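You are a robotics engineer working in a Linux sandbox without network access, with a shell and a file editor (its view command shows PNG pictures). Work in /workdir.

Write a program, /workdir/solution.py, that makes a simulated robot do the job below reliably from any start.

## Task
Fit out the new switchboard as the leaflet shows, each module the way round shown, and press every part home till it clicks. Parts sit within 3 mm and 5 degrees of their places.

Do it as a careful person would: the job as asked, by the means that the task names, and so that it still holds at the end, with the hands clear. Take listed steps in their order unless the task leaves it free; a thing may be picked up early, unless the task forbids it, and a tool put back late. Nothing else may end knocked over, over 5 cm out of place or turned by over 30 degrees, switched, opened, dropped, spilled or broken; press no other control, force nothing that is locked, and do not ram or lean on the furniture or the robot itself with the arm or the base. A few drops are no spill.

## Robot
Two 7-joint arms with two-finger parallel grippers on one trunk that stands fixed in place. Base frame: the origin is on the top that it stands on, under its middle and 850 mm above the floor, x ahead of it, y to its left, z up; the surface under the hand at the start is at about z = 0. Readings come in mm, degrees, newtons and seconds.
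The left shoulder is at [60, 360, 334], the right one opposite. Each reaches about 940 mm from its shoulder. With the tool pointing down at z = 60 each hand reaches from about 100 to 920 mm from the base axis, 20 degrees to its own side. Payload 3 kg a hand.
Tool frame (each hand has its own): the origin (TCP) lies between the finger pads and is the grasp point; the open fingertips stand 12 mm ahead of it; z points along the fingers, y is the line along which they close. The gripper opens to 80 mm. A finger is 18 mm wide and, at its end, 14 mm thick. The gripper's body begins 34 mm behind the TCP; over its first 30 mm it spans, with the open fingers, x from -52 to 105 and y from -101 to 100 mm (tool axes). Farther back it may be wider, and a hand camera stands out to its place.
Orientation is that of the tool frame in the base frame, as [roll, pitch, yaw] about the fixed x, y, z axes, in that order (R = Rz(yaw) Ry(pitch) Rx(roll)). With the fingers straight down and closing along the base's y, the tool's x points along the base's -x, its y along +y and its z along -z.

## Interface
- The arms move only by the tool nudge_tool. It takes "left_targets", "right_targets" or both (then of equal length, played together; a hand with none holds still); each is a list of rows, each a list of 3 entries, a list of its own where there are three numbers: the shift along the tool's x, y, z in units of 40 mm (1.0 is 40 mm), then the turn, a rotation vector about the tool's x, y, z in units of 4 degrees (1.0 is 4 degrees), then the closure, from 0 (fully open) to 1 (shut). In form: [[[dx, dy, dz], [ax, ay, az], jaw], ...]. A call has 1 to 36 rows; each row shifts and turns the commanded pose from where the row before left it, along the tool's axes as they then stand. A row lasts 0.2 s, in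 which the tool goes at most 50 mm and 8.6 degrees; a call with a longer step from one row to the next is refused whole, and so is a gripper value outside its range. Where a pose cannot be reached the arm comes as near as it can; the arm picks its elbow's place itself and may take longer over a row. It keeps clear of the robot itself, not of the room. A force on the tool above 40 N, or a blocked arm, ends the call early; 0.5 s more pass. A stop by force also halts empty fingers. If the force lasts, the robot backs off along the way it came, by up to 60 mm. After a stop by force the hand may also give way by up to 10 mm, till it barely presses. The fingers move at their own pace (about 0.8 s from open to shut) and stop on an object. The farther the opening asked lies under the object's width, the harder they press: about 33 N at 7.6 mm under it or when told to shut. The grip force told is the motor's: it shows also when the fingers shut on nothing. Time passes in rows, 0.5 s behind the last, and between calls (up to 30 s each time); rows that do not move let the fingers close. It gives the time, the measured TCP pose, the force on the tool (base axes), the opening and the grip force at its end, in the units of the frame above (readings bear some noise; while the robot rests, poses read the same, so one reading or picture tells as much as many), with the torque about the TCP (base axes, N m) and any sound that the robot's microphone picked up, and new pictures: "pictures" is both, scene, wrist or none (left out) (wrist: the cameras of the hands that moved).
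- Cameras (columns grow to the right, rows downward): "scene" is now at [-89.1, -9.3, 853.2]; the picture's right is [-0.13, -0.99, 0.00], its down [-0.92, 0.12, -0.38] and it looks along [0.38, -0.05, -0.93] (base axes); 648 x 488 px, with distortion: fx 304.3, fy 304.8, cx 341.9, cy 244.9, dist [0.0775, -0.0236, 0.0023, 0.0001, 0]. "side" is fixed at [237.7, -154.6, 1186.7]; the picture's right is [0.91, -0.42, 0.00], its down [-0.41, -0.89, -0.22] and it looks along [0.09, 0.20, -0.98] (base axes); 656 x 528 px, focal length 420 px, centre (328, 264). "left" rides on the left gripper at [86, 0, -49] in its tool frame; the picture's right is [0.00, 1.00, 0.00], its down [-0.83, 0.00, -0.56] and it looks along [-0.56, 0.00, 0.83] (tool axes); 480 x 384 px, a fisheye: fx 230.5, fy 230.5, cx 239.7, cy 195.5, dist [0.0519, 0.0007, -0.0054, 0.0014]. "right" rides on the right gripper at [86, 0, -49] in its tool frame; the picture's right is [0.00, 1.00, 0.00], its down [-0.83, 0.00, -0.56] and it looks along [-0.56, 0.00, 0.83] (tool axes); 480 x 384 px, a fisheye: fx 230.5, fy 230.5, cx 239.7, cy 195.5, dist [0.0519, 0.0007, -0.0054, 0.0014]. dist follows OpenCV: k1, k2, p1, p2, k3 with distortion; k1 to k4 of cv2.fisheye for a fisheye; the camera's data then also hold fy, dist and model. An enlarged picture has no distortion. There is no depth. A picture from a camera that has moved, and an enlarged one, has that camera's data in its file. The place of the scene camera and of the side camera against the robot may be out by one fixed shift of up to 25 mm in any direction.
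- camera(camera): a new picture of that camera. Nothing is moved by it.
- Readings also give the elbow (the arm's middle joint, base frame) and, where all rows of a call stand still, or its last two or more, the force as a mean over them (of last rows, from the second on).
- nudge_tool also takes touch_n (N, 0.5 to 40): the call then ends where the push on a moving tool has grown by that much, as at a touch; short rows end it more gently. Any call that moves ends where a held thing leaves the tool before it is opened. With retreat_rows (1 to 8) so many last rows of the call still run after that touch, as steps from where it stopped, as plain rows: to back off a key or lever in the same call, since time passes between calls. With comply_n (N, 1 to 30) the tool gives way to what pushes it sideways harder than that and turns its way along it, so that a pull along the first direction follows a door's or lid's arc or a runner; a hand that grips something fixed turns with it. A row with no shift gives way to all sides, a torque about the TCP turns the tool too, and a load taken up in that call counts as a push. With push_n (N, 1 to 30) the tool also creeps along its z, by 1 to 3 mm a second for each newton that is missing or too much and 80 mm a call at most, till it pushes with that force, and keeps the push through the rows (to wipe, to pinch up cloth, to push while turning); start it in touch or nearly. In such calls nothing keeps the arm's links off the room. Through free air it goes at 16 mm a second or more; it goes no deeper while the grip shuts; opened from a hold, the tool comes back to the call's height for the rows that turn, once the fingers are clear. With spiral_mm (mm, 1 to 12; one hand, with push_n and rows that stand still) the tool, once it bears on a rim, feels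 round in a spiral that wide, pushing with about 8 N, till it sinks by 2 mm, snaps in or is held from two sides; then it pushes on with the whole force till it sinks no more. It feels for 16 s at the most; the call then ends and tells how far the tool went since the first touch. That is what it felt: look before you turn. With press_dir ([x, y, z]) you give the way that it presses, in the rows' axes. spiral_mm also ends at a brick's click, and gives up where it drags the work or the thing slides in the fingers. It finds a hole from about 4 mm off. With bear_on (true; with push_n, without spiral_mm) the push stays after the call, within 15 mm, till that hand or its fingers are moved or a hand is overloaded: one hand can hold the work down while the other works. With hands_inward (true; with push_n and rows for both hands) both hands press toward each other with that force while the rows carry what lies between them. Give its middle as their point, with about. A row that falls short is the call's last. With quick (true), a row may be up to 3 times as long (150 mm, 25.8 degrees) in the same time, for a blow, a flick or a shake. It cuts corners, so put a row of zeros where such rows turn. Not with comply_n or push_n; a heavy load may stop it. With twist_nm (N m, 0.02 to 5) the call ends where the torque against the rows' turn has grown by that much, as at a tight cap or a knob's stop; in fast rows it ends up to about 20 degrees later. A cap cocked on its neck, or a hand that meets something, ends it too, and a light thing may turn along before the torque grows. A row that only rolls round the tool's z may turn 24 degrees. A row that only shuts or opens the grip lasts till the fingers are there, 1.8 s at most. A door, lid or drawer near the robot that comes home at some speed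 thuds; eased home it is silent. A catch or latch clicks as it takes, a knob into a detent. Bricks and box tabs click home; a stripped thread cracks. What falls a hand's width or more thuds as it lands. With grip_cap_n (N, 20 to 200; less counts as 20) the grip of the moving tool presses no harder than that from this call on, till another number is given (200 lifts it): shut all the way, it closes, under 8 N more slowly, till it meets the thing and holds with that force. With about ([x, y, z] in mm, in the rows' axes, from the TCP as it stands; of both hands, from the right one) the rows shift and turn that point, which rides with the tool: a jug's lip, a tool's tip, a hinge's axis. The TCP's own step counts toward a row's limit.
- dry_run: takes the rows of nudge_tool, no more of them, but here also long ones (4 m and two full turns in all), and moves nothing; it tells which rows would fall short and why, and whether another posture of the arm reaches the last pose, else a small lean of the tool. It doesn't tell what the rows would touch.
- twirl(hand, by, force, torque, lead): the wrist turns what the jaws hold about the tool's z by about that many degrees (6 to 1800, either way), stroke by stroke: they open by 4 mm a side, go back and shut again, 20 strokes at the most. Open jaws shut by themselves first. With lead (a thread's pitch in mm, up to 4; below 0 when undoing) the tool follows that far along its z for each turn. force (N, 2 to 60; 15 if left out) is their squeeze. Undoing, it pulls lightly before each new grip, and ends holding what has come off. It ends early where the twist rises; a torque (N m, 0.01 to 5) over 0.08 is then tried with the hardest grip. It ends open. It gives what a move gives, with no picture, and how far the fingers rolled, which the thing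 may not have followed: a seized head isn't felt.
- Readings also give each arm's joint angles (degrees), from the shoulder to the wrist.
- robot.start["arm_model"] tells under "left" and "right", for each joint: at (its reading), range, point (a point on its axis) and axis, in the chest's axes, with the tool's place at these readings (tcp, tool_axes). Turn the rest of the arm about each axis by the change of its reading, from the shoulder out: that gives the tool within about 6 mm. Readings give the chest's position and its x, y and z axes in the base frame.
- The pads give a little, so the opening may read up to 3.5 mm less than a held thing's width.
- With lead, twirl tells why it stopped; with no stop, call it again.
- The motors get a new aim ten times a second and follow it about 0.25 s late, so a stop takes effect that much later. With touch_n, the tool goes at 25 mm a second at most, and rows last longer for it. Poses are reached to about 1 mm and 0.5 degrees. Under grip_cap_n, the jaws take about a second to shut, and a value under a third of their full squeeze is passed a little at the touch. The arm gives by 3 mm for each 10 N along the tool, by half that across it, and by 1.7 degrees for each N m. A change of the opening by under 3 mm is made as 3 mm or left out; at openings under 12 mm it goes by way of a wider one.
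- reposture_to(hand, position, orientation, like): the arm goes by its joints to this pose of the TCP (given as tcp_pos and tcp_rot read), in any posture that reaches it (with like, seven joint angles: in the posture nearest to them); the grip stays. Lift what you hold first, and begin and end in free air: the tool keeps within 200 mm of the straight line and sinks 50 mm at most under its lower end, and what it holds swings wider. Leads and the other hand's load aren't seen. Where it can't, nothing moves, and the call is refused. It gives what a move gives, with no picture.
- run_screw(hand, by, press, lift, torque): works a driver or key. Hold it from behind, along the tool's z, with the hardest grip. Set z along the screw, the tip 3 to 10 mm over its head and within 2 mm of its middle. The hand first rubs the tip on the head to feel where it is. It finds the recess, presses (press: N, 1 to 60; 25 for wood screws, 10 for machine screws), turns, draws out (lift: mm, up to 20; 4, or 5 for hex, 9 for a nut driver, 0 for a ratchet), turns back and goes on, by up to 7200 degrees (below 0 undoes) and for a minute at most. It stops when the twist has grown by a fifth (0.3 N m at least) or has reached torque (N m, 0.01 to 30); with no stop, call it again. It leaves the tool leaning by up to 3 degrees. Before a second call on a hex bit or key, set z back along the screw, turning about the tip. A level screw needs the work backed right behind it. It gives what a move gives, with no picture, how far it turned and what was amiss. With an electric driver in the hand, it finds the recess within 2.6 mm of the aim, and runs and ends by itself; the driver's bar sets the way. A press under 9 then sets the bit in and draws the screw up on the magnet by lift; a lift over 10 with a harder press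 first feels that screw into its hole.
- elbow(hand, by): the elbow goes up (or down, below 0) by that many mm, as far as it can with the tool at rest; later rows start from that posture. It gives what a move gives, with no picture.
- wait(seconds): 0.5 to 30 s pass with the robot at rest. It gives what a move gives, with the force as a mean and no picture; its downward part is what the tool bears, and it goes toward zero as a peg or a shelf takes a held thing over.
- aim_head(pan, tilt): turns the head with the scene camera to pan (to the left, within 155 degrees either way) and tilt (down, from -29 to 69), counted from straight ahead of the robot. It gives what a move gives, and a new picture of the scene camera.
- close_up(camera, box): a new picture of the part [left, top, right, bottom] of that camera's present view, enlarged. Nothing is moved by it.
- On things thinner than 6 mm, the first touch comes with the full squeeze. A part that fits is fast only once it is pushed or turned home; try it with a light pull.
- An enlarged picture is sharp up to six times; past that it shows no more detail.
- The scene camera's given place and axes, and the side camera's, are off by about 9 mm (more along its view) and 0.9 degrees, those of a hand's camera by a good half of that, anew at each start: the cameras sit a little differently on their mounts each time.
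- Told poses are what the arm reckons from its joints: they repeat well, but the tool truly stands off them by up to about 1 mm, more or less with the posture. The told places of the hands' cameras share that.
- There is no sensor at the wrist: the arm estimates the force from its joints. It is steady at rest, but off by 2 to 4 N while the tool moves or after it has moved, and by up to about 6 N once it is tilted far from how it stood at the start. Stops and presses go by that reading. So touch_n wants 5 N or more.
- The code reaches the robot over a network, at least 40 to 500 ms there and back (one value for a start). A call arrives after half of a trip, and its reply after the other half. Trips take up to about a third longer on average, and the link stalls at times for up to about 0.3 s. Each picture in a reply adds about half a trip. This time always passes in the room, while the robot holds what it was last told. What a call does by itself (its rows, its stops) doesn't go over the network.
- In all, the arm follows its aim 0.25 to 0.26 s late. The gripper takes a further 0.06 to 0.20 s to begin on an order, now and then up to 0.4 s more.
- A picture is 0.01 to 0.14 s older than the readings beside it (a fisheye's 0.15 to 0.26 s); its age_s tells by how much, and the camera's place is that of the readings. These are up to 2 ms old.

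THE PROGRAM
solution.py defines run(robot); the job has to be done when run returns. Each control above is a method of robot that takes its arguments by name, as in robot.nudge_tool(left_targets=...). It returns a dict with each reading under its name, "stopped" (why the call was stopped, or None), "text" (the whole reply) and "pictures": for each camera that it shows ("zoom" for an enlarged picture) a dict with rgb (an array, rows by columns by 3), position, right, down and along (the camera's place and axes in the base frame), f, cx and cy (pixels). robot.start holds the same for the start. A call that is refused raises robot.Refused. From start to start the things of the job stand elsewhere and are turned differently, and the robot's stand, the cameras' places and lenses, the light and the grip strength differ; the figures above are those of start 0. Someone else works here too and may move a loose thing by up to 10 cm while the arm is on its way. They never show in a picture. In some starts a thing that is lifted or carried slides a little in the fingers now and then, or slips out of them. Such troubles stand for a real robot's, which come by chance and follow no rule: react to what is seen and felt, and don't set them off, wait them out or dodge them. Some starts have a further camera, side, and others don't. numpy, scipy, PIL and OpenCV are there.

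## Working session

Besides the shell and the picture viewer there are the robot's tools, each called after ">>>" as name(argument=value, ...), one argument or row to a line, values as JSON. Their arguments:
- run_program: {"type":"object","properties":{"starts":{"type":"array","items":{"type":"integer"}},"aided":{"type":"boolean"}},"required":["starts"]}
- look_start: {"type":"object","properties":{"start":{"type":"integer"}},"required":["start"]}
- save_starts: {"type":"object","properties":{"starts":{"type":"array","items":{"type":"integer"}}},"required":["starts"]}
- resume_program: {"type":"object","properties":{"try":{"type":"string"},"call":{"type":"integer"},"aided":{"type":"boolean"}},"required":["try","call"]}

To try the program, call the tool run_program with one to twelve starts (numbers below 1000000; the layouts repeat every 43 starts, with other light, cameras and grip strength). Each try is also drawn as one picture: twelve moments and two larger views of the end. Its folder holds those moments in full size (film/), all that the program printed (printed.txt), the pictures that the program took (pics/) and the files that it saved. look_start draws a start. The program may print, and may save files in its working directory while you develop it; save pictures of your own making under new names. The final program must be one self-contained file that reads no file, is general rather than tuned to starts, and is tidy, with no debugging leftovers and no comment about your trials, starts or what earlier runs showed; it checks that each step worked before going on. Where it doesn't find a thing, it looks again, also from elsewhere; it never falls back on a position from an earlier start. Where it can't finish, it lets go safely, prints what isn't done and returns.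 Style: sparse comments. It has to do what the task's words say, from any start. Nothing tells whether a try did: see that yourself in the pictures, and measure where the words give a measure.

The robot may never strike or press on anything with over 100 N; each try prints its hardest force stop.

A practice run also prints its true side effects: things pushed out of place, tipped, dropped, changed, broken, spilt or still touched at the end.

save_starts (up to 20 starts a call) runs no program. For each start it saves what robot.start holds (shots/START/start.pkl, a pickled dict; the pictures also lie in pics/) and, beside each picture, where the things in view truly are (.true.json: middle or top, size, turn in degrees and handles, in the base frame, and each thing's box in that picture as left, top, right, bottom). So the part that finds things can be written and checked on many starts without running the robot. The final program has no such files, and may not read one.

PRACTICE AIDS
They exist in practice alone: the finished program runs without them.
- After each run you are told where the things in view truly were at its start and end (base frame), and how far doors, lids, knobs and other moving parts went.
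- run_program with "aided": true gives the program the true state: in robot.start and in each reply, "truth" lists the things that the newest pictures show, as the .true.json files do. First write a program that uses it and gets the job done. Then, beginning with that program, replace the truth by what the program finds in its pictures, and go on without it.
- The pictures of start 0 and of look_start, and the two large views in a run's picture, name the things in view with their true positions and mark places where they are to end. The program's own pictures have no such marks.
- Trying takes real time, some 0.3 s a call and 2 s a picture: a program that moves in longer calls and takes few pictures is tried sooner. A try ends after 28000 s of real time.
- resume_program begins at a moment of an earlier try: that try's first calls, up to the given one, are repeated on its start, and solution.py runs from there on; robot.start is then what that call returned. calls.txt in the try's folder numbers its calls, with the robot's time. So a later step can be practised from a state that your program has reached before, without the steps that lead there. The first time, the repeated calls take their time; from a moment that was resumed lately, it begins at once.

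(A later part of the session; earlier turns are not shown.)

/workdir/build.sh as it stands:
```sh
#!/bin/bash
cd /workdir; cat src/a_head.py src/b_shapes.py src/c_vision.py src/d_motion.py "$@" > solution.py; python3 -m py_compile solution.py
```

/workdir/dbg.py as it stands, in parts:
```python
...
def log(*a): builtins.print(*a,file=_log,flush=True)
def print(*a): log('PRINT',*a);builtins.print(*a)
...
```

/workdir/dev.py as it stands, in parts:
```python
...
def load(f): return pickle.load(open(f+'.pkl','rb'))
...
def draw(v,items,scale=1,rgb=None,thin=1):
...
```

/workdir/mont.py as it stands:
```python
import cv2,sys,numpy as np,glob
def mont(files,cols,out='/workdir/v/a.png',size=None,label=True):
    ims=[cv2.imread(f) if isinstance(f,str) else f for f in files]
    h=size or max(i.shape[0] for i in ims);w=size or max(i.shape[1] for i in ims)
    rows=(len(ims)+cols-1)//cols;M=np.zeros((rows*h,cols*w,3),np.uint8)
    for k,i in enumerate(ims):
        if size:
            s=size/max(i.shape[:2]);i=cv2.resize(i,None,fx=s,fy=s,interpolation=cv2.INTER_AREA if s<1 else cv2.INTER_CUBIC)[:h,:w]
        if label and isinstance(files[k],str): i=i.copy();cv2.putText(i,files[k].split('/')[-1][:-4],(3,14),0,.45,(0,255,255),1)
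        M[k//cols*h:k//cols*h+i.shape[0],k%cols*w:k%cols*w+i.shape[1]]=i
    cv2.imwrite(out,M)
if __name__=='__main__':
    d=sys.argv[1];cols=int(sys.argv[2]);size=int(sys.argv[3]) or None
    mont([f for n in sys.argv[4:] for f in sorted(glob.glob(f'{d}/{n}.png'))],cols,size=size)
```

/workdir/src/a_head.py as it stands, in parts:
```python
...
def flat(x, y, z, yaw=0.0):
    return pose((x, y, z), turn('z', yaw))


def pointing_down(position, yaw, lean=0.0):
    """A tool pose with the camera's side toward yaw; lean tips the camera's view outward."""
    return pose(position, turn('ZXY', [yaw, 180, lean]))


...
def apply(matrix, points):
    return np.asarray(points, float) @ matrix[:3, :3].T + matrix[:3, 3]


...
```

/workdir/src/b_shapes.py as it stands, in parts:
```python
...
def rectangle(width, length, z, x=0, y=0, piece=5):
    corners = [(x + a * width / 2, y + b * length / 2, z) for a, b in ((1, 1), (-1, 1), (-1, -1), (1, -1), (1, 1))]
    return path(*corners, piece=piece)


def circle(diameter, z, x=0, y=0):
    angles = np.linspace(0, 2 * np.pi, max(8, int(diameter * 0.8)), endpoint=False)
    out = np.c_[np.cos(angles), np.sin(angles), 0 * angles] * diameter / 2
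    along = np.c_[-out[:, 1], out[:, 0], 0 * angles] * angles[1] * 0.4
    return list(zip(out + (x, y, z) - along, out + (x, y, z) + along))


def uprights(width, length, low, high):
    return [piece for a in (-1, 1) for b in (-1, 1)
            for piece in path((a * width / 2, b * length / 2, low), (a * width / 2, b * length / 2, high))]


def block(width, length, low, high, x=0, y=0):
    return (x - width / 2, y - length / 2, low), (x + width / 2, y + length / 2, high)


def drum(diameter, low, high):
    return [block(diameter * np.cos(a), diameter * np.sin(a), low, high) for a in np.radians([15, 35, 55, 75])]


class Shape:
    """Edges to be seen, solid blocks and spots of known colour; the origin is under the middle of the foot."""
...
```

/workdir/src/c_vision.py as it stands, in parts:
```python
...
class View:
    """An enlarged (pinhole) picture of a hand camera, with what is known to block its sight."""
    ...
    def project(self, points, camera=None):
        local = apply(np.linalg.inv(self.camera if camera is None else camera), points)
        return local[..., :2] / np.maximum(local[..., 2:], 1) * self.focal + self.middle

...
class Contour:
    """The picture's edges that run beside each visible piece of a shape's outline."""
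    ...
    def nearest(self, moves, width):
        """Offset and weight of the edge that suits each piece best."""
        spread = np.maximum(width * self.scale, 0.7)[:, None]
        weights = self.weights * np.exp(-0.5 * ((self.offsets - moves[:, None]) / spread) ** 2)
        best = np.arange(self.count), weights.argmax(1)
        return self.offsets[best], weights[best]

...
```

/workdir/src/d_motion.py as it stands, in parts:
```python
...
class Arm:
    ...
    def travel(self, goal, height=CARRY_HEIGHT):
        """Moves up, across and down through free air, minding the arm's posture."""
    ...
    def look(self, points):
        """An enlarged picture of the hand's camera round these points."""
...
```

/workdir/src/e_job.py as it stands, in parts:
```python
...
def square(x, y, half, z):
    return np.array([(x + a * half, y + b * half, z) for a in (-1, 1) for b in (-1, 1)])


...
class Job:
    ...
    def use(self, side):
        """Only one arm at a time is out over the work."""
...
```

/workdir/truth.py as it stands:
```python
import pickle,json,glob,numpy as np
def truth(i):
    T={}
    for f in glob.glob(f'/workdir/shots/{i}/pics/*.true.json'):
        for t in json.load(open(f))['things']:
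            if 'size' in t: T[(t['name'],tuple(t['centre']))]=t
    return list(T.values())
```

```bash
cd /workdir; for s in 3 8 27; do echo "#### $s"; grep -h "press\|REFUSED\|calib" runs/017_start$s/log.txt | head -14 | cut -c1-200; sed -n '/===== cover/,$p' runs/017_start$s/log.txt | cut -c1-230; done; echo '#### 9'; tail -22 runs/017_start9/log.txt | cut -c1-250
```

```text
#### 3
[v001] [v002] [v003] [v004] calib [ -0.21  -1.21  -5.9   -0.41   0.26   0.18 259.33  11.16  20.12] [0.76, 0.85, 0.84] 0.40086257363549294
REFUSED [ 87.   3. -18. 162.   4.  15.  -4.] [195.  22.  89.]
  press 6.9/-1 6.6/3 6.7/10 5.6/10 5.4/15 3.5/13 1.0/9 0.5/15 -0.7/13 CLICK
REFUSED [ 27. -12.   7. 171. 159.  -5. -38.] [255. 281. 110.]
  press 7.1/0 6.6/5 6.6/8 5.9/14 5.7/16 2.8/12 1.8/12 -0.3/12 CLICK
  press 7.3/1 7.3/3 7.3/9 6.8/11 6.1/11 6.0/17 4.6/15 2.0/13 -0.6/11 CLICK
  press 7.7/0 7.5/2 7.5/6 7.5/8 6.6/12 5.8/14 3.4/11 2.9/14 1.6/14 -0.3/14 CLICK
  press 0.9/1 0.8/3 0.7/9 0.7/11 0.6/17 -0.5/19 CLICK
  press 0.8/1 0.8/3 0.7/9 0.6/11 0.6/17 0.5/19 -0.3/23 CLICK
  press 6.2/0 6.2/2 6.2/5 6.2/10 5.3/11 5.2/16 2.3/12 -0.0/9 CLICK
  press 6.9/0 6.1/3 6.1/6 5.8/10 5.5/12 5.4/15 2.8/12 0.6/10 -0.6/12 CLICK
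  press 0.9/-1 0.8/5 0.7/7 0.7/9 0.6/14 -0.5/15 CLICK
[v057] [v058] [v059] calib [  1.6    1.27   5.37  -0.62  -0.42  -0.27 259.8   10.77  20.91] [0.6, 0.64, 0.64] 0.290955489783812
  press 2.7/1 2.8/6 2.8/8 2.8/10 2.7/15 1.1/10 1.1/4 1.1/6 1.0/11 1.0/14 1.0/19 1.0/21 0.9/26 0.9/29 0.9/34 NO CLICK
===== cover plate t 628.3 call 446
[v057] [v058] [v059] calib [  1.6    1.27   5.37  -0.62  -0.42  -0.27 259.8   10.77  20.91] [0.6, 0.64, 0.64] 0.290955489783812
[v060] [v061] close cover plate [ 287.28 -334.04   16.  ] 100.3 sup 0.69 ev 65 cost 73
lower end [0.17 0.57 0.4 ] [ 0.9  0.5 -0.2]
gripped 16.6 35.8
  -- over t 718.4 call 499
[v062] held [-1.98  0.21 -1.13  0.14 -0.7   0.52] 0.47
case [ 1.26 -1.    0.12] 0.49
[v063] held [ 0.03  0.29 -0.16  0.15 -0.15  0.08] 0.46
case [ 0.2   0.04 -0.04] 0.55
lower end [-0.18 -0.47  2.4 ] [0.4 0.7 1.5]
depth 8.808728969991229
[v064] [v065] inspect [ 2.01 -1.39  8.35  0.14  0.07 -0.02] 0.72
  -- placed t 727.2 call 509
lower end [0.2  0.63 4.7 ] [0.9 1.8 0.8]
  press 2.7/1 2.8/6 2.8/8 2.8/10 2.7/15 1.1/10 1.1/4 1.1/6 1.0/11 1.0/14 1.0/19 1.0/21 0.9/26 0.9/29 0.9/34 NO CLICK
lower end [-0.29 -0.07  9.3 ] [ 0.7 -0.1  3.2]
  press 7.3/3 5.9/3 5.9/8 5.9/11 5.8/17 5.8/20 5.8/26 5.7/28 5.7/35 NO CLICK
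lower end [ 0.4  -0.27  3.3 ] [0.8 0.6 1. ]
  press 1.3/1 1.3/6 1.3/19 1.2/11 1.2/16 1.2/18 1.2/24 1.1/26 1.0/30 1.0/33 1.3/1 1.1/6 1.1/9 1.1/13 1.0/16 1.0/18 1.0/23 1.0/25 1.0/30 0.8/33 NO CLICK
[v066] inspect [ 0.71 -0.1  -0.6  -0.19 -0.22 -0.03] 0.48
===== knob t 791.9 call 568
[v067] close knob [378.68 315.62   4.  ] 45.0 sup 0.87 ev 13 cost 136
lower end [ 0.32  0.38 -0.3 ] [0.9 2.5 1.4]
gripped 25.0 36.8
  -- over t 832.5 call 592
[v068] held [ 0.08  0.46  0.27 -0.1   0.07 -0.  ] 0.66
case [-0.54  2.07 -0.77] 0.71
lower end [ 0.54 -0.19  1.07] [-0.3  2.6  3.5]
depth 0.06628815230617136
[v069] [v070] inspect [ 0.17  2.24 -2.19 -0.14  0.15  0.02] 0.72
  -- placed t 840.1 call 600
lower end [-0.43 -0.34  1.8 ] [-1.4  0.4  0.8]
   ! 608 [291.  58.  73.] w 0.0 ['heard: snap'] None
  press -0.2/-0 -0.4/5 -0.5/11 -0.7/14 -1.6/18 CLICK
[v071] inspect [ 0.26  1.48 -3.4   0.17  0.23  0.01] 0.66
===== green cap t 853.2 call 611
[v072] close green cap [378.59 395.2    4.  ] 90.0 sup 0.68 ev 21 cost 135
lower end [-0.59  0.1  -0.9 ] [0.  2.1 0.4]
gripped 13.3 35.9
  -- over t 884.6 call 629
[v073] held [ 0.1   2.01  0.67 -0.09 -0.   -0.05] 0.69
case [ 1.05 -1.12  0.26] 0.65
[v074] held [ 0.52 -0.99 -0.52 -0.12  0.03 -0.02] 0.69
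case [ 1.28  0.12 -0.23] 0.66
lower end [-0.39  0.08  9.06] [-0.3  1.1  0.2]
depth 8.062522893201418
[v075] [v076] inspect [-0.15  4.31  5.67 -0.51 -0.3  -0.36] 0.62
  -- placed t 893.4 call 639
lower end [ 0.92 -0.09  5.1 ] [0.6 1.3 0.2]
   ! 649 [232. -35.  75.] w 0.0 ['heard: snap'] None
  press 3.1/1 3.0/6 2.9/10 2.9/14 2.7/20 2.6/23 1.9/26 CLICK
[v077] inspect [ 0.03  1.46  1.91  0.56 -0.13  0.37] 0.66
===== orange cap t 907.9 call 652
[v078] [v079] [v080] [v081] [v082] [v083] [v084] [v085] close orange cap [379.22 235.23   4.  ] -91.7 sup 0.64 ev 18 cost 95
lower end [ 0.08 -0.13 -0.1 ] [-0.3  1.9  1.4]
gripped 13.1 36.6
  -- over t 983.5 call 698
[v086] held [ 0.56 -1.12 -2.21  0.05  0.02 -0.04] 0.62
case [ 0.1   1.14 -0.01] 0.6
[v087] held [-0.24  0.53  0.93  0.03 -0.    0.04] 0.63
case [-0.49 -0.36  0.01] 0.61
lower end [ 0.46 -0.59  2.42] [-0.8  1.   1.8]
depth 1.4201295391095243
[v088] [v089] inspect [ 0.16  1.43  3.02  0.62  0.03 -0.09] 0.69
  -- placed t 993.6 call 708
lower end [-0.06  0.49  5.1 ] [-0.1  2.5  0.9]
   ! 716 [314.  -2.  76.] w 0.0 ['heard: snap'] None
  press 3.1/1 2.9/7 2.9/10 2.8/12 2.0/16 CLICK
[v090] inspect [ 0.04  3.78  3.97 -0.75  0.04  0.1 ] 0.66
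END calls 723
#### 8
[v001] [v002] [v003] [v004] calib [  -4.88    3.53    6.08   -0.14    0.08    0.15  220.5  -139.43    9.55] [0.79, 0.8, 0.81] 0.18588734257471629
  press 7.7/2 7.7/8 7.7/9 7.7/11 6.9/14 6.9/18 5.3/17 2.4/12 0.9/14 CLICK
  press 7.6/2 7.6/5 7.5/10 7.4/12 7.2/14 5.7/14 5.7/18 5.5/20 1.5/17 -0.1/16 CLICK
REFUSED [  84.    9.   -9.  156.   24.   -1. -170.] [209. -61. 110.]
  press 6.7/-0 6.7/3 6.7/6 6.7/10 6.9/12 5.5/12 3.8/12 1.0/9 0.7/12 -0.7/12 CLICK
  press 7.8/-2 7.9/1 7.8/4 7.8/10 7.3/12 5.7/10 2.8/7 1.6/8 0.3/9 CLICK
  press 1.3/-1 1.2/6 1.2/7 1.1/9 1.0/15 0.3/16 CLICK
  press 1.1/6 1.0/11 1.0/13 0.8/18 0.2/20 CLICK
REFUSED [ 75.   7.  -5. 158.  16.  -2.  42.] [234. -40. 110.]
REFUSED [ 82.  20.  -7. 132.   7.  20. -12.] [ 215. -172.  110.]
REFUSED [ 71.  15.   0. 140.  -0.  17.  14.] [ 221. -128.  110.]
  press 7.7/-1 7.7/1 7.6/6 7.3/7 7.1/11 6.2/12 6.4/15 4.8/16 1.6/11 -0.6/12 CLICK
  press 6.8/0 6.4/2 6.4/6 6.4/8 6.3/12 5.5/12 2.5/10 2.0/13 0.5/12 CLICK
  press 1.4/2 1.3/5 1.3/8 1.3/9 1.2/14 1.2/16 1.1/21 0.4/22 CLICK
===== cover plate t 728.2 call 454
[v054] [v055] [v056] calib [  -1.44    0.43   -1.47    0.14   -0.1    -0.09  220.92 -138.13    9.26] [0.65, 0.66, 0.62] 0.2453280189980954
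[v057] [v058] close cover plate [ 313.95 -393.63   16.  ] 90.2 sup 0.75 ev 67 cost 133
close cover plate [ 314.1  -436.38   16.  ] -89.8 sup 0.36 ev 3 cost 149
[v059] close cover plate [ 313.39 -393.72   16.  ] -89.8 sup 0.73 ev 71 cost 138
close cover plate [ 313.3  -361.82   16.  ] -89.9 sup 0.34 ev 1 cost 134
[v060] close cover plate [ 313.62 -394.09   16.  ] 90.2 sup 0.72 ev 62 cost 133
close cover plate [ 313.48 -351.4    16.  ] 90.2 sup 0.47 ev 15 cost 135
[v061] close cover plate [ 313.69 -393.93   16.  ] -89.8 sup 0.77 ev 80 cost 138
close cover plate [ 313.61 -362.11   16.  ] 90.1 sup 0.35 ev 1 cost 134
[v062] close cover plate [ 313.34 -394.31   16.  ] -89.8 sup 0.71 ev 68 cost 138
[v063] close cover plate [ 313.71 -393.59   16.  ] 90.2 sup 0.74 ev 65 cost 133
close cover plate [ 313.87 -436.32   16.  ] 90.2 sup 0.37 ev 5 cost 133
[v064] close cover plate [ 313.65 -393.65   16.  ] -89.8 sup 0.73 ev 72 cost 138
close cover plate [ 313.55 -361.64   16.  ] 90.2 sup 0.36 ev 4 cost 134
[v065] close cover plate [ 313.67 -393.78   16.  ] 90.2 sup 0.74 ev 61 cost 133
[v066] close cover plate [ 313.5  -393.88   16.  ] -89.8 sup 0.72 ev 70 cost 138
[v067] close cover plate [ 313.91 -393.68   16.  ] 90.2 sup 0.73 ev 63 cost 133
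close cover plate [ 314.08 -436.41   16.  ] -89.7 sup 0.36 ev 3 cost 149
[v068] close cover plate [ 313.54 -393.71   16.  ] 90.2 sup 0.75 ev 75 cost 133
lower end [-0.09 -0.49  0.1 ] [ 2.9 -0.1 -0.2]
gripped 16.4 42.9
  -- over t 904.2 call 555
[v069] held [-1.73  0.93 -0.04 -0.06 -0.03 -0.01] 0.69
case [ 0.01 -0.05 -0.  ] 0.64
lower end [ 0.09 -0.11 -0.7 ] [ 0.4 -2.6 -0.3]
depth 6.486822978794379
[v070] [v071] inspect [-0.03  0.27  0.76 -0.05  0.05 -0.24] 0.63
  -- placed t 912.8 call 563
lower end [-0.02  0.76  3.8 ] [ 0.9 -0.7  4.8]
  press 1.8/6 1.4/8 0.8/12 0.7/15 0.7/21 0.7/24 0.6/30 0.6/33 0.6/39 NO CLICK
lower end [-0.14 -0.02  3.7 ] [ 1.1 -2.9  5.4]
  press 1.7/5 0.6/8 0.6/14 0.5/18 0.5/26 0.4/32 0.9/4 0.5/9 0.5/16 0.5/26 0.4/32 0.4/37 NO CLICK
lower end [0.38 0.66 3.9 ] [ 1.3 -1.8  3.3]
  press 1.9/4 1.3/6 1.0/8 0.9/12 0.9/18 0.9/21 0.8/27 0.8/30 0.8/36 NO CLICK
[v072] inspect [-1.43 -0.51  0.87  0.28  0.01 -0.02] 0.61
===== knob t 974.3 call 607
[v073] close knob [378.76 315.2    4.  ] 45.0 sup 0.85 ev 13 cost 122
lower end [ 0.14 -0.2  -0.9 ] [-1.  -0.7  1.9]
gripped 24.7 42.9
  -- over t 1035.0 call 638
[v074] held [ 0.38  0.89 -0.4  -0.1  -0.02  0.  ] 0.68
case [ 0.53 -1.03 -0.01] 0.73
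lower end [-0.43  0.01  0.5 ] [-3.  -0.4 -0.6]
depth -0.4957571163643024
[v075] [v076] inspect [-0.22  0.31 -1.16  0.7  -0.13  0.04] 0.72
  -- placed t 1043.9 call 646
lower end [ 0.05 -0.86  1.9 ] [-0.3 -2.4  5.1]
   ! 655 [ 261. -101.   74.] w 0.0 ['heard: snap'] None
  press -0.1/5 -0.2/8 -0.3/13 -0.3/15 -0.4/18 -1.2/21 CLICK
[v077] inspect [-0.11  1.82 -3.61 -0.17 -0.13  0.  ] 0.7
===== green cap t 1060.0 call 658
[v078] [v079] [v080] [v081] [v082] [v083] [v084] [v085] [v086] [v087] close green cap [380.63 395.6    4.  ] 89.7 sup 0.61 ev 16 cost 192
lower end [ 0.27 -0.3  -0.2 ] [-1.1  0.9  0. ]
gripped 13.0 43.1
  -- over t 1158.6 call 710
[v088] held [ 0.42  0.48 -3.15 -0.05 -0.02  0.06] 0.67
case [ 0.03  0.83 -0.23] 0.66
lower end [ 0.31 -0.01  3.25] [-2.   0.3  1.4]
depth 2.2456118419606668
[v089] [v090] inspect [0.06 0.84 2.75 0.48 0.16 0.22] 0.63
  -- placed t 1168.5 call 718
lower end [0.06 0.1  5.6 ] [-1.1 -1.6  0.3]
   ! 728 [ 182. -178.   76.] w 0.0 ['heard: snap'] None
  press 3.6/1 3.5/5 3.4/8 3.4/10 3.3/15 3.2/17 2.4/19 CLICK
[v091] inspect [-0.05  3.49  3.93 -0.37  0.06 -0.05] 0.64
===== orange cap t 1185.9 call 731
[v092] close orange cap [378.43 204.88   4.  ] -88.3 sup 0.66 ev 17 cost 72
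lower end [ 0.07  0.02 -0.4 ] [ 0.1 -0.1  0.7]
gripped 13.0 42.4
  -- over t 1222.1 call 749
[v093] held [ 0.14  1.24  0.55 -0.02  0.05  0.  ] 0.56
case [-0.04 -0.03  0.09] 0.73
lower end [ 0.24 -0.58 11.85] [-1.2 -0.6  0.8]
depth 10.85240717360385
[v094] [v095] inspect [-0.11  3.57  4.88 -0.51 -0.01  0.1 ] 0.61
  -- placed t 1231.1 call 757
lower end [ 0.18 -0.26  5.4 ] [-0.2  0.3  1.9]
   ! 767 [ 271. -163.   76.] w 0.0 ['heard: snap'] None
  press 3.4/2 3.3/7 3.3/8 3.2/10 3.1/14 3.0/17 2.4/19 CLICK
[v096] inspect [-0.31  3.15  3.6  -0.54  0.07  0.15] 0.63
END calls 776
#### 27
[v001] [v002] [v003] [v004] calib [   1.48   -0.96   -4.05    0.03   -0.06   -0.05  288.61 -141.2    53.66] [0.67, 0.85, 0.82] 0.3037499822792186
  press 6.9/1 6.9/3 6.9/5 6.9/10 6.6/11 6.2/12 4.9/14 2.3/12 1.3/13 0.2/13 CLICK
  press 6.7/0 6.7/3 6.6/8 6.6/10 6.2/12 5.7/15 2.1/12 0.6/11 0.5/14 -1.0/14 CLICK
  press 7.4/-1 7.2/1 7.1/7 7.0/8 6.7/9 5.7/11 5.7/14 5.6/16 1.4/14 -0.2/14 CLICK
  press 7.4/0 7.3/2 7.2/5 7.2/10 7.2/12 6.6/14 6.5/17 3.0/14 0.7/11 CLICK
  press 1.0/2 0.9/6 0.9/7 0.8/10 0.8/15 0.7/17 -0.1/21 CLICK
  press 1.1/6 1.1/9 1.0/14 1.0/15 0.9/20 -0.2/20 CLICK
  press 7.4/0 7.6/2 7.6/7 7.6/9 6.3/10 5.6/11 5.6/14 5.5/16 5.4/20 2.7/17 -0.6/13 CLICK
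REFUSED [ 65.  10.  -5. 154.  12.   0.  74.] [304. -33. 110.]
REFUSED [ 74.  18. -10. 141.  18.   6.  34.] [ 314. -107.  110.]
  press 6.5/-1 6.4/2 6.4/4 6.7/8 6.6/10 5.7/14 3.9/12 1.0/11 0.3/12 CLICK
  press 1.0/2 1.0/4 0.9/9 0.9/10 0.8/16 0.8/17 0.7/22 -0.1/23 CLICK
[v053] [v054] [v055] calib [  -1.6    -8.22   -0.26    0.57   -0.2    -0.17  287.7  -141.64   53.23] [0.54, 0.58, 0.52] 0.3093966912073962
  press 2.6/1 2.6/5 2.5/9 2.5/12 2.4/17 2.4/20 2.4/25 2.3/28 2.3/33 2.3/36 NO CLICK
===== cover plate t 613.0 call 424
[v053] [v054] [v055] calib [  -1.6    -8.22   -0.26    0.57   -0.2    -0.17  287.7  -141.64   53.23] [0.54, 0.58, 0.52] 0.3093966912073962
[v056] [v057] close cover plate [ 300.29 -498.04   16.  ] -85.0 sup 0.72 ev 72 cost 145
[v058] close cover plate [ 301.1 -498.9   16. ] 95.0 sup 0.81 ev 80 cost 104
close cover plate [ 304.83 -541.5    16.  ] 95.0 sup 0.40 ev 12 cost 116
[v059] close cover plate [ 300.52 -499.08   16.  ] 95.0 sup 0.69 ev 65 cost 104
lower end [-0.13 -0.25 -0.3 ] [0.4 0.8 0.7]
gripped 16.4 35.2
  -- over t 730.9 call 493
[v060] held [-1.13  0.71 -0.37  0.1  -0.01 -0.05] 0.72
case [-0.19  0.02  0.18] 0.46
lower end [ 0.41 -0.34  1.  ] [1.6 0.1 3.5]
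depth 8.33802779210987
[v061] [v062] inspect [ 0.47 -1.29  8.39  0.17  0.31  0.08] 0.68
  -- placed t 738.3 call 501
lower end [-0.07  0.19  4.6 ] [1.9 0.3 2.4]
  press 2.6/1 2.6/5 2.5/9 2.5/12 2.4/17 2.4/20 2.4/25 2.3/28 2.3/33 2.3/36 NO CLICK
lower end [ 0.68 -0.07  3.5 ] [0.8 0.5 5.2]
  press 1.5/5 0.8/8 0.6/15 0.5/20 0.5/29 0.5/34 NO CLICK
lower end [ 0.33 -0.11  3.7 ] [0.3 0.4 5.5]
  press 1.7/4 1.3/6 0.5/8 0.5/11 0.5/16 0.4/19 0.4/25 0.4/27 0.4/33 0.3/35 NO CLICK
[v063] inspect [-1.29 -0.1   0.07 -0.2   0.32 -0.12] 0.51
===== knob t 789.7 call 541
[v064] close knob [378.51 215.52   4.  ] 135.0 sup 0.86 ev 13 cost 61
lower end [ 0.09 -0.12  0.1 ] [ 0.4 -2.4 -0.6]
gripped 24.8 34.8
  -- over t 834.0 call 567
[v065] held [ 0.39  0.13  0.27 -0.22 -0.02 -0.  ] 0.75
case [-0.47 -0.44  0.13] 0.64
lower end [ 0.39 -0.57  0.57] [ 0.1 -2.2  1.7]
depth -0.43468408978128537
[v066] [v067] inspect [-0.36  2.67 -2.57 -0.33 -0.11 -0.05] 0.75
  -- placed t 841.4 call 575
lower end [0.58 0.57 1.6 ] [-0.1 -0.5  4.9]
   ! 584 [290. -86.  73.] w 0.0 ['heard: snap'] None
  press -0.4/5 -0.5/8 -0.5/11 -0.6/16 -0.7/19 -1.6/21 CLICK
[v068] inspect [-0.11  2.1  -3.81 -0.33 -0.16  0.07] 0.87
===== green cap t 856.0 call 587
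[v069] close green cap [379.66 295.74   4.  ] 92.1 sup 0.66 ev 20 cost 131
lower end [ 0.44  0.46 -0.4 ] [ 0.7 -1.2  0. ]
gripped 13.3 34.7
  -- over t 886.6 call 605
[v070] held [-0.33  2.01  1.36 -0.01  0.02  0.07] 0.51
case [-0.08  0.4   0.03] 0.71
lower end [-0.11 -0.27 12.16] [ 0.6 -2.2 -0.6]
depth 11.164065388516633
[v071] [v072] inspect [-0.6  -1.73  9.91  0.51  0.05  0.51] 0.57
  -- placed t 894.4 call 613
lower end [ 0.15 -0.34 12.4 ] [-0.6 -0.6 -0.6]
  press 10.4/-1 10.4/0 10.4/5 10.4/7 10.4/10 10.4/12 10.4/17 10.4/19 10.4/24 10.4/26 10.4/30 10.3/32 10.7/-0 10.5/5 10.5/7 10.4/11 10.2/13 10.2/17 10.2/19 10.2/23 NO CLICK
[v073] inspect [-1.61 -1.74 10.62  0.8   0.36  0.31] 0.56
===== orange cap t 922.2 call 640
[v074] close orange cap [377.69 135.93   4.  ] -91.6 sup 0.56 ev 12 cost 26
lower end [-0.59  0.37 -0.6 ] [-0.1 -1.4 -1.3]
gripped 13.3 36.0
  -- over t 951.8 call 657
[v075] held [ 0.45  0.04 -0.19  0.08  0.01 -0.05] 0.55
case [-0.23 -0.56  0.02] 0.56
lower end [ 0.75 -0.79  3.41] [ 0.5 -1.9 -0.1]
depth 2.409516488645899
[v076] [v077] inspect [ 0.41 -2.36  2.68 -0.15  0.22  0.08] 0.68
  -- placed t 961.0 call 665
lower end [-0.15  0.19  5.3 ] [ 1.1 -1.   1.5]
   ! 675 [ 339. -124.   76.] w 0.0 ['heard: snap'] None
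  press 3.3/2 3.3/5 3.0/8 2.9/9 2.8/14 2.7/16 2.0/19 CLICK
[v078] inspect [ 0.18 -1.23  1.63  0.13  0.01  0.31] 0.7
END calls 683
#### 9
lower end [ 0.17 -0.75  9.6 ] [-1.4  0.6  1.2]
   ! 171 [269. -66.  61.] w 0.0 ['heard: snap'] None
  press 7.6/-1 7.4/1 7.1/5 7.0/10 6.5/12 5.0/12 2.4/9 1.7/11 0.1/13 CLICK
[v022] inspect [ 0.25 -0.46  0.79  0.06 -0.5   0.16] 0.82
===== blank module t 263.7 call 174
[v023] close blank module [238.7  297.61   4.  ] 85.9 sup 0.89 ev 22 cost 191
lower end [0.3  0.49 8.4 ] [0.  0.4 3. ]
Traceback (most recent call last):
  File "solution.py", line 1104, in run
    try: _run(_Counting(robot))
         ~~~~^^^^^^^^^^^^^^^^^^
  File "solution.py", line 1049, in run
    Job(robot).run()
    ~~~~~~~~~~~~~~^^
  File "solution.py", line 1033, in run
    self.pick(kind, seat)
    ~~~~~~~~~^^^^^^^^^^^^
  File "solution.py", line 944, in pick
    raise Trouble(f'the fingers met something beside the {kind}')
<run_path>.Trouble: the fingers met something beside the blank module

END calls 189
```

```bash
cd /workdir && cat > m2.py <<'EOF'
import sys,pickle,cv2,numpy as np
# m2.py cols size raw|ann run:n run:n ...
cols,size,mode=int(sys.argv[1]),int(sys.argv[2]),sys.argv[3];ims=[]
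for a in sys.argv[4:]:
    r,ns=a.split(':')
    for n in ns.split(','):
        f='/workdir/runs/%s/v%03d'%(r,int(n))
        im=cv2.imread(f+'.jpg') if mode=='ann' else np.asarray(pickle.load(open(f+'.pkl','rb'))['rgb'])[:,:,::-1]
        im=cv2.resize(im,(size,size),interpolation=cv2.INTER_AREA if size<im.shape[0] else cv2.INTER_CUBIC);cv2.putText(im,r[4:]+':'+n,(3,14),0,.45,(0,255,255),1);ims.append(im)
while len(ims)%cols: ims.append(ims[0]*0)
cv2.imwrite('/workdir/v/a.png',np.vstack([np.hstack(ims[i:i+cols]) for i in range(0,len(ims),cols)]))
EOF
python3 m2.py 3 480 ann 017_start3:72,74,77 017_start27:69,70,73
```

```text
(no output)
```

View /workdir/v/a.png

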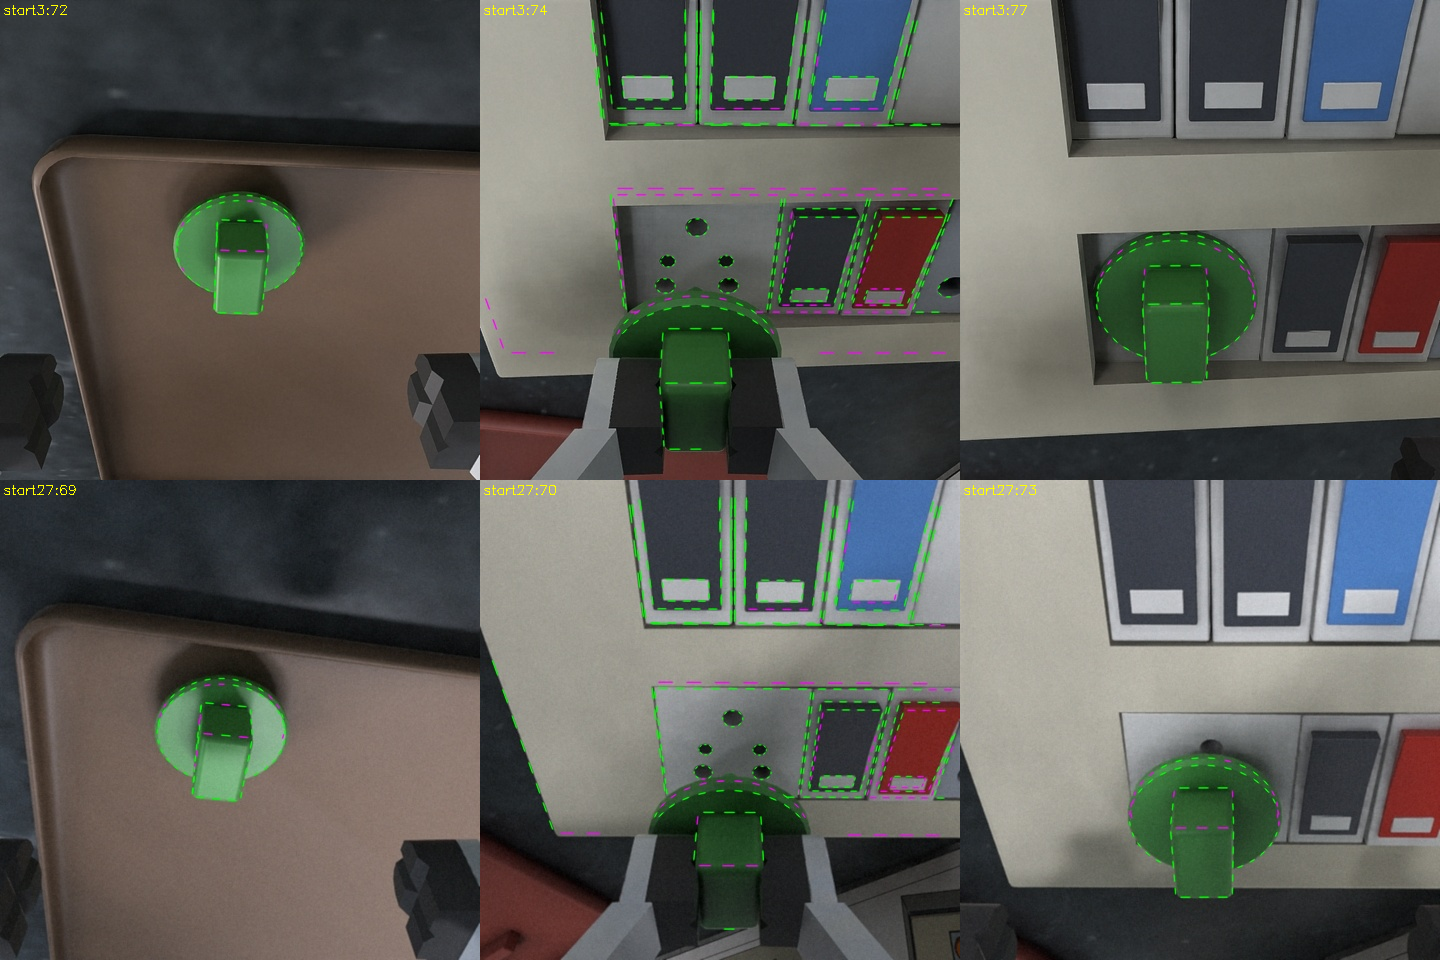

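```bash
cd /workdir && python3 - <<'EOF'
from truth import truth
for t in truth(0):
    if 'cap' in t['name'] or 'knob' in t['name'] or 'cover' in t['name'] or 'fan' in t['name']: print(t)
EOF
cat > e5.py <<'EOF'

def run(robot):
    job=Job(robot);job.use('left');a=job.arm
    for (x,y) in ((379,345),(379,185),(379,265)):
        for yaw,z,back in ((0,62,10),(90,62,10),(180,62,10),(-90,62,10),(45,110,50),(180,110,60),(0,62,65),(-135,62,-40)):
            try: a.travel(pointing_down(apply(flat(x,y,z,yaw),(-back,0,0)),yaw))
            except Trouble as e: log(e);continue
            a.look(square(x,y,26,17));log('cap',x,y,yaw,z,back)
EOF
./build.sh src/e_job.py e5.py dbg.py
```

```text
{'name': 'fan regulator', 'centre': [313.0, 265.0, 25.0], 'size': [44.0, 44.0, 42.0], 'yaw': -90.0, 'tilt': 0, 'foot_top_z': [4.0, 47.0], 'box': [279, -49, 334, -5]}
{'name': 'black fan knob', 'centre': [379.0, 265.0, 12.0], 'size': [26.0, 26.0, 16.0], 'yaw': -90.0, 'tilt': 0, 'foot_top_z': [4.0, 20.0], 'box': [287, 11, 312, 34]}
{'name': 'green safety cap', 'centre': [379.0, 345.0, 17.0], 'size': [40.0, 40.0, 26.0], 'yaw': -90.0, 'tilt': 0, 'foot_top_z': [4.0, 31.0], 'box': [338, 13, 373, 48]}
{'name': 'cover plate', 'centre': [298.0, -448.0, 20.0], 'size': [222.0, 152.0, 8.0], 'yaw': -95.0, 'tilt': 0, 'foot_top_z': [16.0, 24.0]}
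{'name': 'orange safety cap', 'centre': [379.0, 185.0, 17.0], 'size': [40.0, 40.0, 26.0], 'yaw': -90.0, 'tilt': 0, 'foot_top_z': [4.0, 31.0], 'box': [223, 5, 255, 35]}
```

>>> run_program(
  starts=[0],
)

```text
start 0: the program ran to its end; ended at 234 s after 145 calls; force stops 0; side effects: none; picture: runs/018_start0/film.png
truly, at the start (base frame, mm): switchboard case middle [229.0, -115.0, 18.0], turned -139.0 degrees; black rocker middle [239.0, 285.0, 23.0], turned -90.0 degrees; black rocker middle [239.0, 365.0, 23.0], turned -90.0 degrees; blue bell push middle [239.0, 165.0, 23.0], turned -90.0 degrees; blank module middle [239.0, 245.0, 21.0], turned -90.0 degrees; fan regulator middle [313.0, 265.0, 25.0], turned -90.0 degrees; white outlet module middle [313.0, 185.0, 21.0], turned -90.0 degrees; black rocker middle [239.0, 205.0, 23.0], turned -90.0 degrees; red lamp rocker middle [239.0, 325.0, 23.0], turned -90.0 degrees; grey outlet module middle [313.0, 345.0, 21.0], turned -90.0 degrees; black fan knob middle [379.0, 265.0, 12.0], turned -90.0 degrees; green safety cap middle [379.0, 345.0, 17.0], turned -90.0 degrees; cover plate middle [298.0, -448.0, 20.0], turned -95.0 degrees; orange safety cap middle [379.0, 185.0, 17.0], turned -90.0 degrees; right socket switch middle [638.0, 244.0, 211.0], turned to -7.0 degrees (shut -7.0, open 7.0); sink light switch middle [638.0, 300.0, 268.0], turned to -7.0 degrees (shut -7.0, open 7.0)
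truly, at the end (base frame, mm): switchboard case middle [229.0, -115.0, 18.0], turned -139.0 degrees; black rocker middle [239.0, 285.0, 23.0], turned -90.0 degrees; black rocker middle [239.0, 365.0, 23.0], turned -90.0 degrees; blue bell push middle [239.0, 165.0, 23.0], turned -90.0 degrees; blank module middle [239.0, 245.0, 21.0], turned -90.0 degrees; fan regulator middle [313.0, 265.0, 25.0], turned -90.0 degrees; white outlet module middle [313.0, 185.0, 21.0], turned -90.0 degrees; black rocker middle [239.0, 205.0, 23.0], turned -90.0 degrees; red lamp rocker middle [239.0, 325.0, 23.0], turned -90.0 degrees; grey outlet module middle [313.0, 345.0, 21.0], turned -90.0 degrees; black fan knob middle [379.0, 265.0, 12.0], turned -90.0 degrees; green safety cap middle [379.0, 345.0, 17.0], turned -90.0 degrees; cover plate middle [298.0, -448.0, 20.0], turned -95.0 degrees; orange safety cap middle [379.0, 185.0, 17.0], turned -90.0 degrees; brown tray middle [305.0, 265.0, 6.0], turned -90.0 degrees; jar lid middle [592.0, 299.0, 7.0], turned -88.0 degrees
truly, parts that move: right socket switch turns from -7 (shut) to 7 (open) degrees: -7 at the start, -7 to -7 on the way, -7 at the end; sink light switch turns from -7 (shut) to 7 (open) degrees: -7 at the start, -7 to -7 on the way, -7 at the end; left socket switch turns from -7 (shut) to 7 (open) degrees: -7 at the start, -7 to -7 on the way, -7 at the end; kettle lid turns from 0 (shut) to 80 (open) degrees: -0 at the start, -0 to -0 on the way, -0 at the end
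```

```bash
cd /workdir && head -12 runs/018_start0/log.txt | cut -c1-150; python3 m2.py 4 360 raw 018_start0:5,6,7,11,13,14,15,19,21,22,27,9
```

```text
[v001] [v002] [v003] [v004] calib [  -2.79   -2.78    5.16    0.3     0.17    0.11  228.47 -115.07 -138.11] [0.82, 0.84, 0.76] 0.3103148162951067
[v005] cap 379 345 0 62 10
[v006] cap 379 345 90 62 10
[v007] cap 379 345 180 62 10
[v008] cap 379 345 -90 62 10
[v009] cap 379 345 45 110 50
[v010] cap 379 345 180 110 60
[v011] cap 379 345 0 62 65
[v012] cap 379 345 -135 62 -40
[v013] cap 379 185 0 62 10
[v014] cap 379 185 90 62 10
[v015] cap 379 185 180 62 10
```

View /workdir/v/a.png

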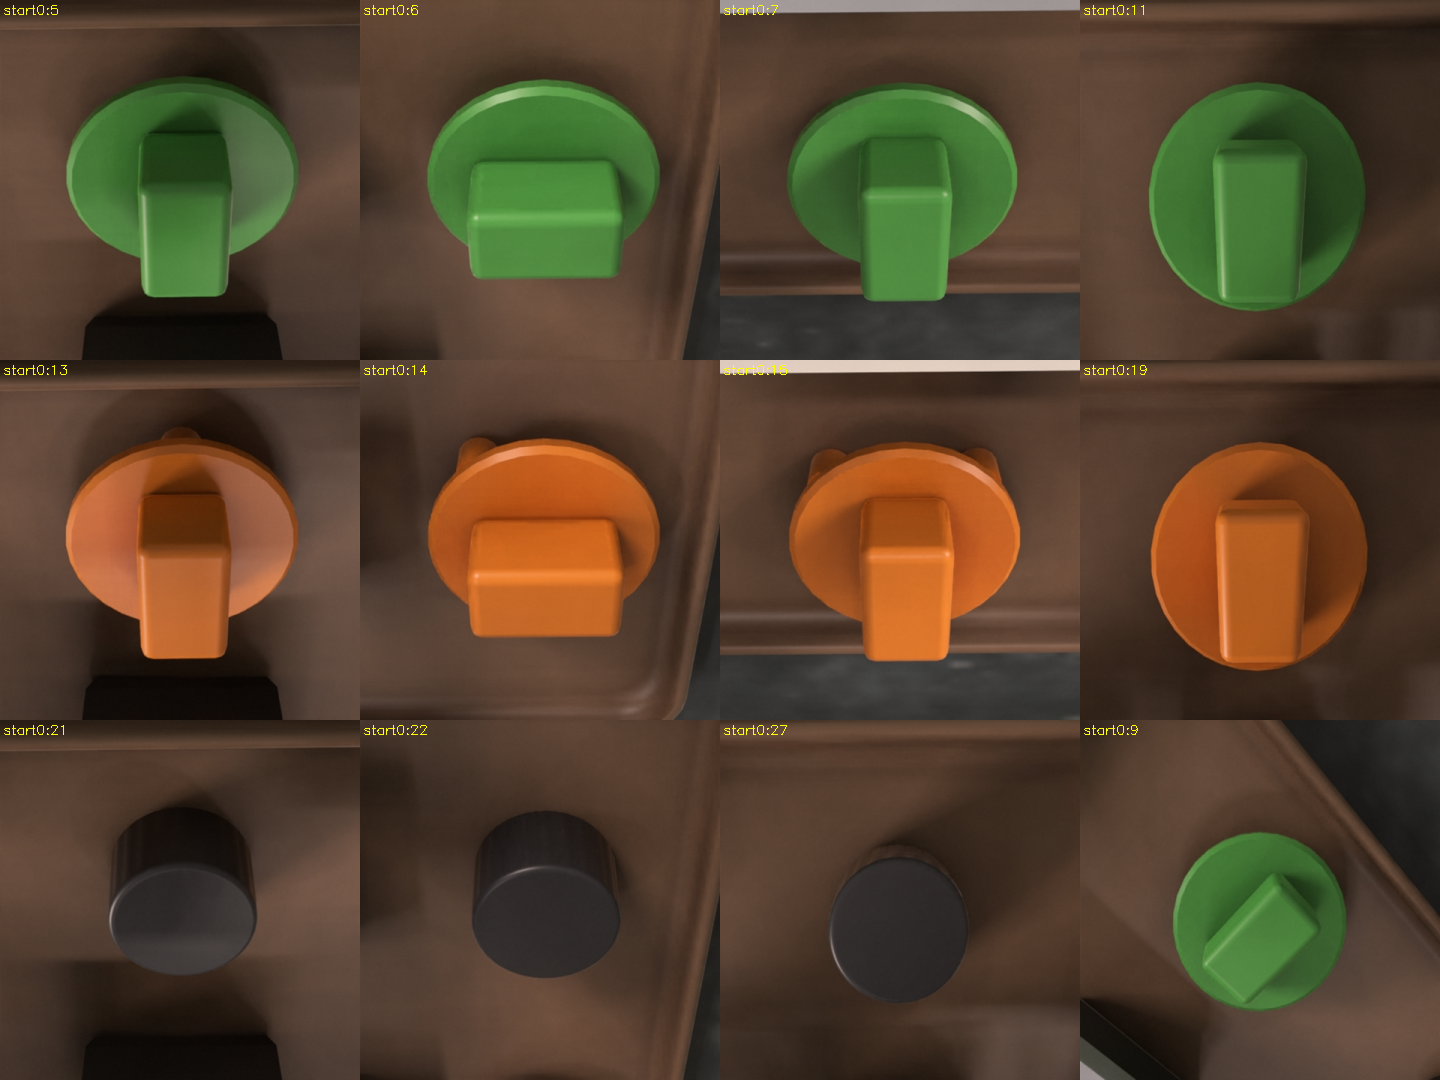

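```bash
cd /workdir && cat >> dev.py <<'EOF'
def vload(run,n,mount=None):
    p=pickle.load(open('/workdir/runs/%s/v%03d.pkl'%(run,n),'rb'));return View(p,p['mount'] if mount is None else mount,p['blockers'])
EOF
cat > t10.py <<'EOF'
from dev import *
from scipy.optimize import minimize
def capshape(p):
    D,z0,z1,D1,z2,w,l,z3,wb,lb=p
    edges=[*circle(D,z0),*circle(D,z1),*circle(D1,z2),*rectangle(w-1,l-1,z3,piece=4),*rectangle(wb,lb,z2,piece=4),*uprights(w-.5,l-.5,z2+1,z3-1)]
    return Shape(edges,[*drum(D,z0,z1),*drum(D1,z1,z2),block(w-1,l-1,z2,z3)],[])
def knobshape(p):
    D,D1,z1,z0=p
    return Shape(circle(D1,z1)+circle(D,z0),drum(D1,0,z1),[])
def adjust(mk,p,groups):
    p=np.array(p,float);xy=np.array([g[0] for g in groups],float);n=len(p)
    V=[(i,vload('018_start0',k)) for i,g in enumerate(groups) for k in g[1]];off=np.zeros((len(V),2))
    for width in (1,.7,.5,.4,.3,.3):
        S=mk(p);A=[];b=[]
        dS=[]
        for j in range(n):
            q=p.copy();q[j]+=.01;S2=mk(q);dS.append((S2.edges.mean(1)-S.edges.mean(1))/.01 if S2.edges.shape==S.edges.shape else 0*S.edges.mean(1))
        sup=[]
        for k,(i,v) in enumerate(V):
            T=flat(*xy[i]+off[k],4,-90);c=Contour(v,S,T,3*width)
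            o,w=c.nearest(np.zeros(c.count),width);sup.append((c.nearest(np.zeros(c.count),.45)[1]**2).mean())
            J=np.zeros((c.count,n+2*len(xy)+2*len(V)))
            f=lambda P:((v.project(P)-c.pixels)*c.normals).sum(1)
            for j in range(n): J[:,j]=f(apply(T,c.points+.01*dS[j][c.shown]))/.01
            for a in (0,1): J[:,n+2*i+a]=J[:,n+2*len(xy)+2*k+a]=f(apply(T,c.points)+.01*np.eye(3)[a])/.01
            A.append(J*(w/c.scale)[:,None]);b.append(o*w/c.scale)
        m=A[0].shape[1];P=np.diag([.1]*(n+2*len(xy))+[1.]*(2*len(V)))
        d=np.linalg.lstsq(np.vstack(A+[P]),np.concatenate(b+[np.r_[np.zeros(n+2*len(xy)),-off.ravel()]]),rcond=None)[0]
        p+=d[:n];xy+=d[n:n+2*len(xy)].reshape(-1,2);off+=d[n+2*len(xy):].reshape(-1,2)
        print(p,xy.ravel(),np.abs(off).max(),round(np.mean(sup),3))
    return [draw(v,[(mk(p),flat(*xy[i]+off[k],4,-90))],rgb=None) for k,(i,v) in enumerate(V)]
a=adjust(capshape,[39.9,9,11.5,38.1,12.5,14.2,24.2,26.2,14.1,24.1],[((379,345),range(5,13)),((379,185),range(13,21))])
b=adjust(knobshape,[25.6,24.6,16,0],[((379,265),range(21,29))])
cv2.imwrite('v/a.png',np.vstack([np.hstack([a[0],a[1],a[6]]),np.hstack([a[10],b[0],b[6]])]))
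EOF
python3 t10.py
```

```text
[39.82  9.19 11.05 38.48 12.2  14.24 23.87 26.06 13.54 23.66] [379.01 345.2  378.94 185.13] 0.43456891977477924 0.497
[39.87  9.2  10.89 38.5  12.2  14.36 23.77 26.07 13.27 23.71] [379.   345.28 378.88 185.17] 0.6118509979126289 0.632
[39.91  9.17 10.86 38.37 12.32 14.43 23.71 26.12 13.47 23.81] [378.98 345.3  378.84 185.19] 0.7221461796321798 0.677
[39.92  9.13 10.86 38.26 12.36 14.47 23.66 26.16 13.56 23.87] [378.96 345.32 378.83 185.2 ] 0.7570453447678692 0.7
[39.91  9.1  10.87 38.19 12.38 14.48 23.64 26.19 13.63 23.89] [378.95 345.33 378.82 185.21] 0.7688820231815734 0.71
[39.91  9.09 10.88 38.14 12.36 14.5  23.61 26.21 13.63 23.88] [378.95 345.34 378.81 185.21] 0.7826972970937294 0.714
[25.43 24.48 16.18  0.29] [379.01 265.26] 0.579947364954977 0.52
[25.41 24.53 16.2   0.36] [379.01 265.34] 0.9367474726567661 0.679
[25.47 24.55 16.24  0.43] [378.99 265.38] 1.0446538371256198 0.741
[25.53 24.56 16.23  0.49] [378.98 265.39] 1.0782198457356509 0.762
[25.57 24.57 16.22  0.53] [378.97 265.4 ] 1.0708972311487739 0.769
[25.6  24.58 16.21  0.55] [378.97 265.41] 1.086207718187672 0.767
```

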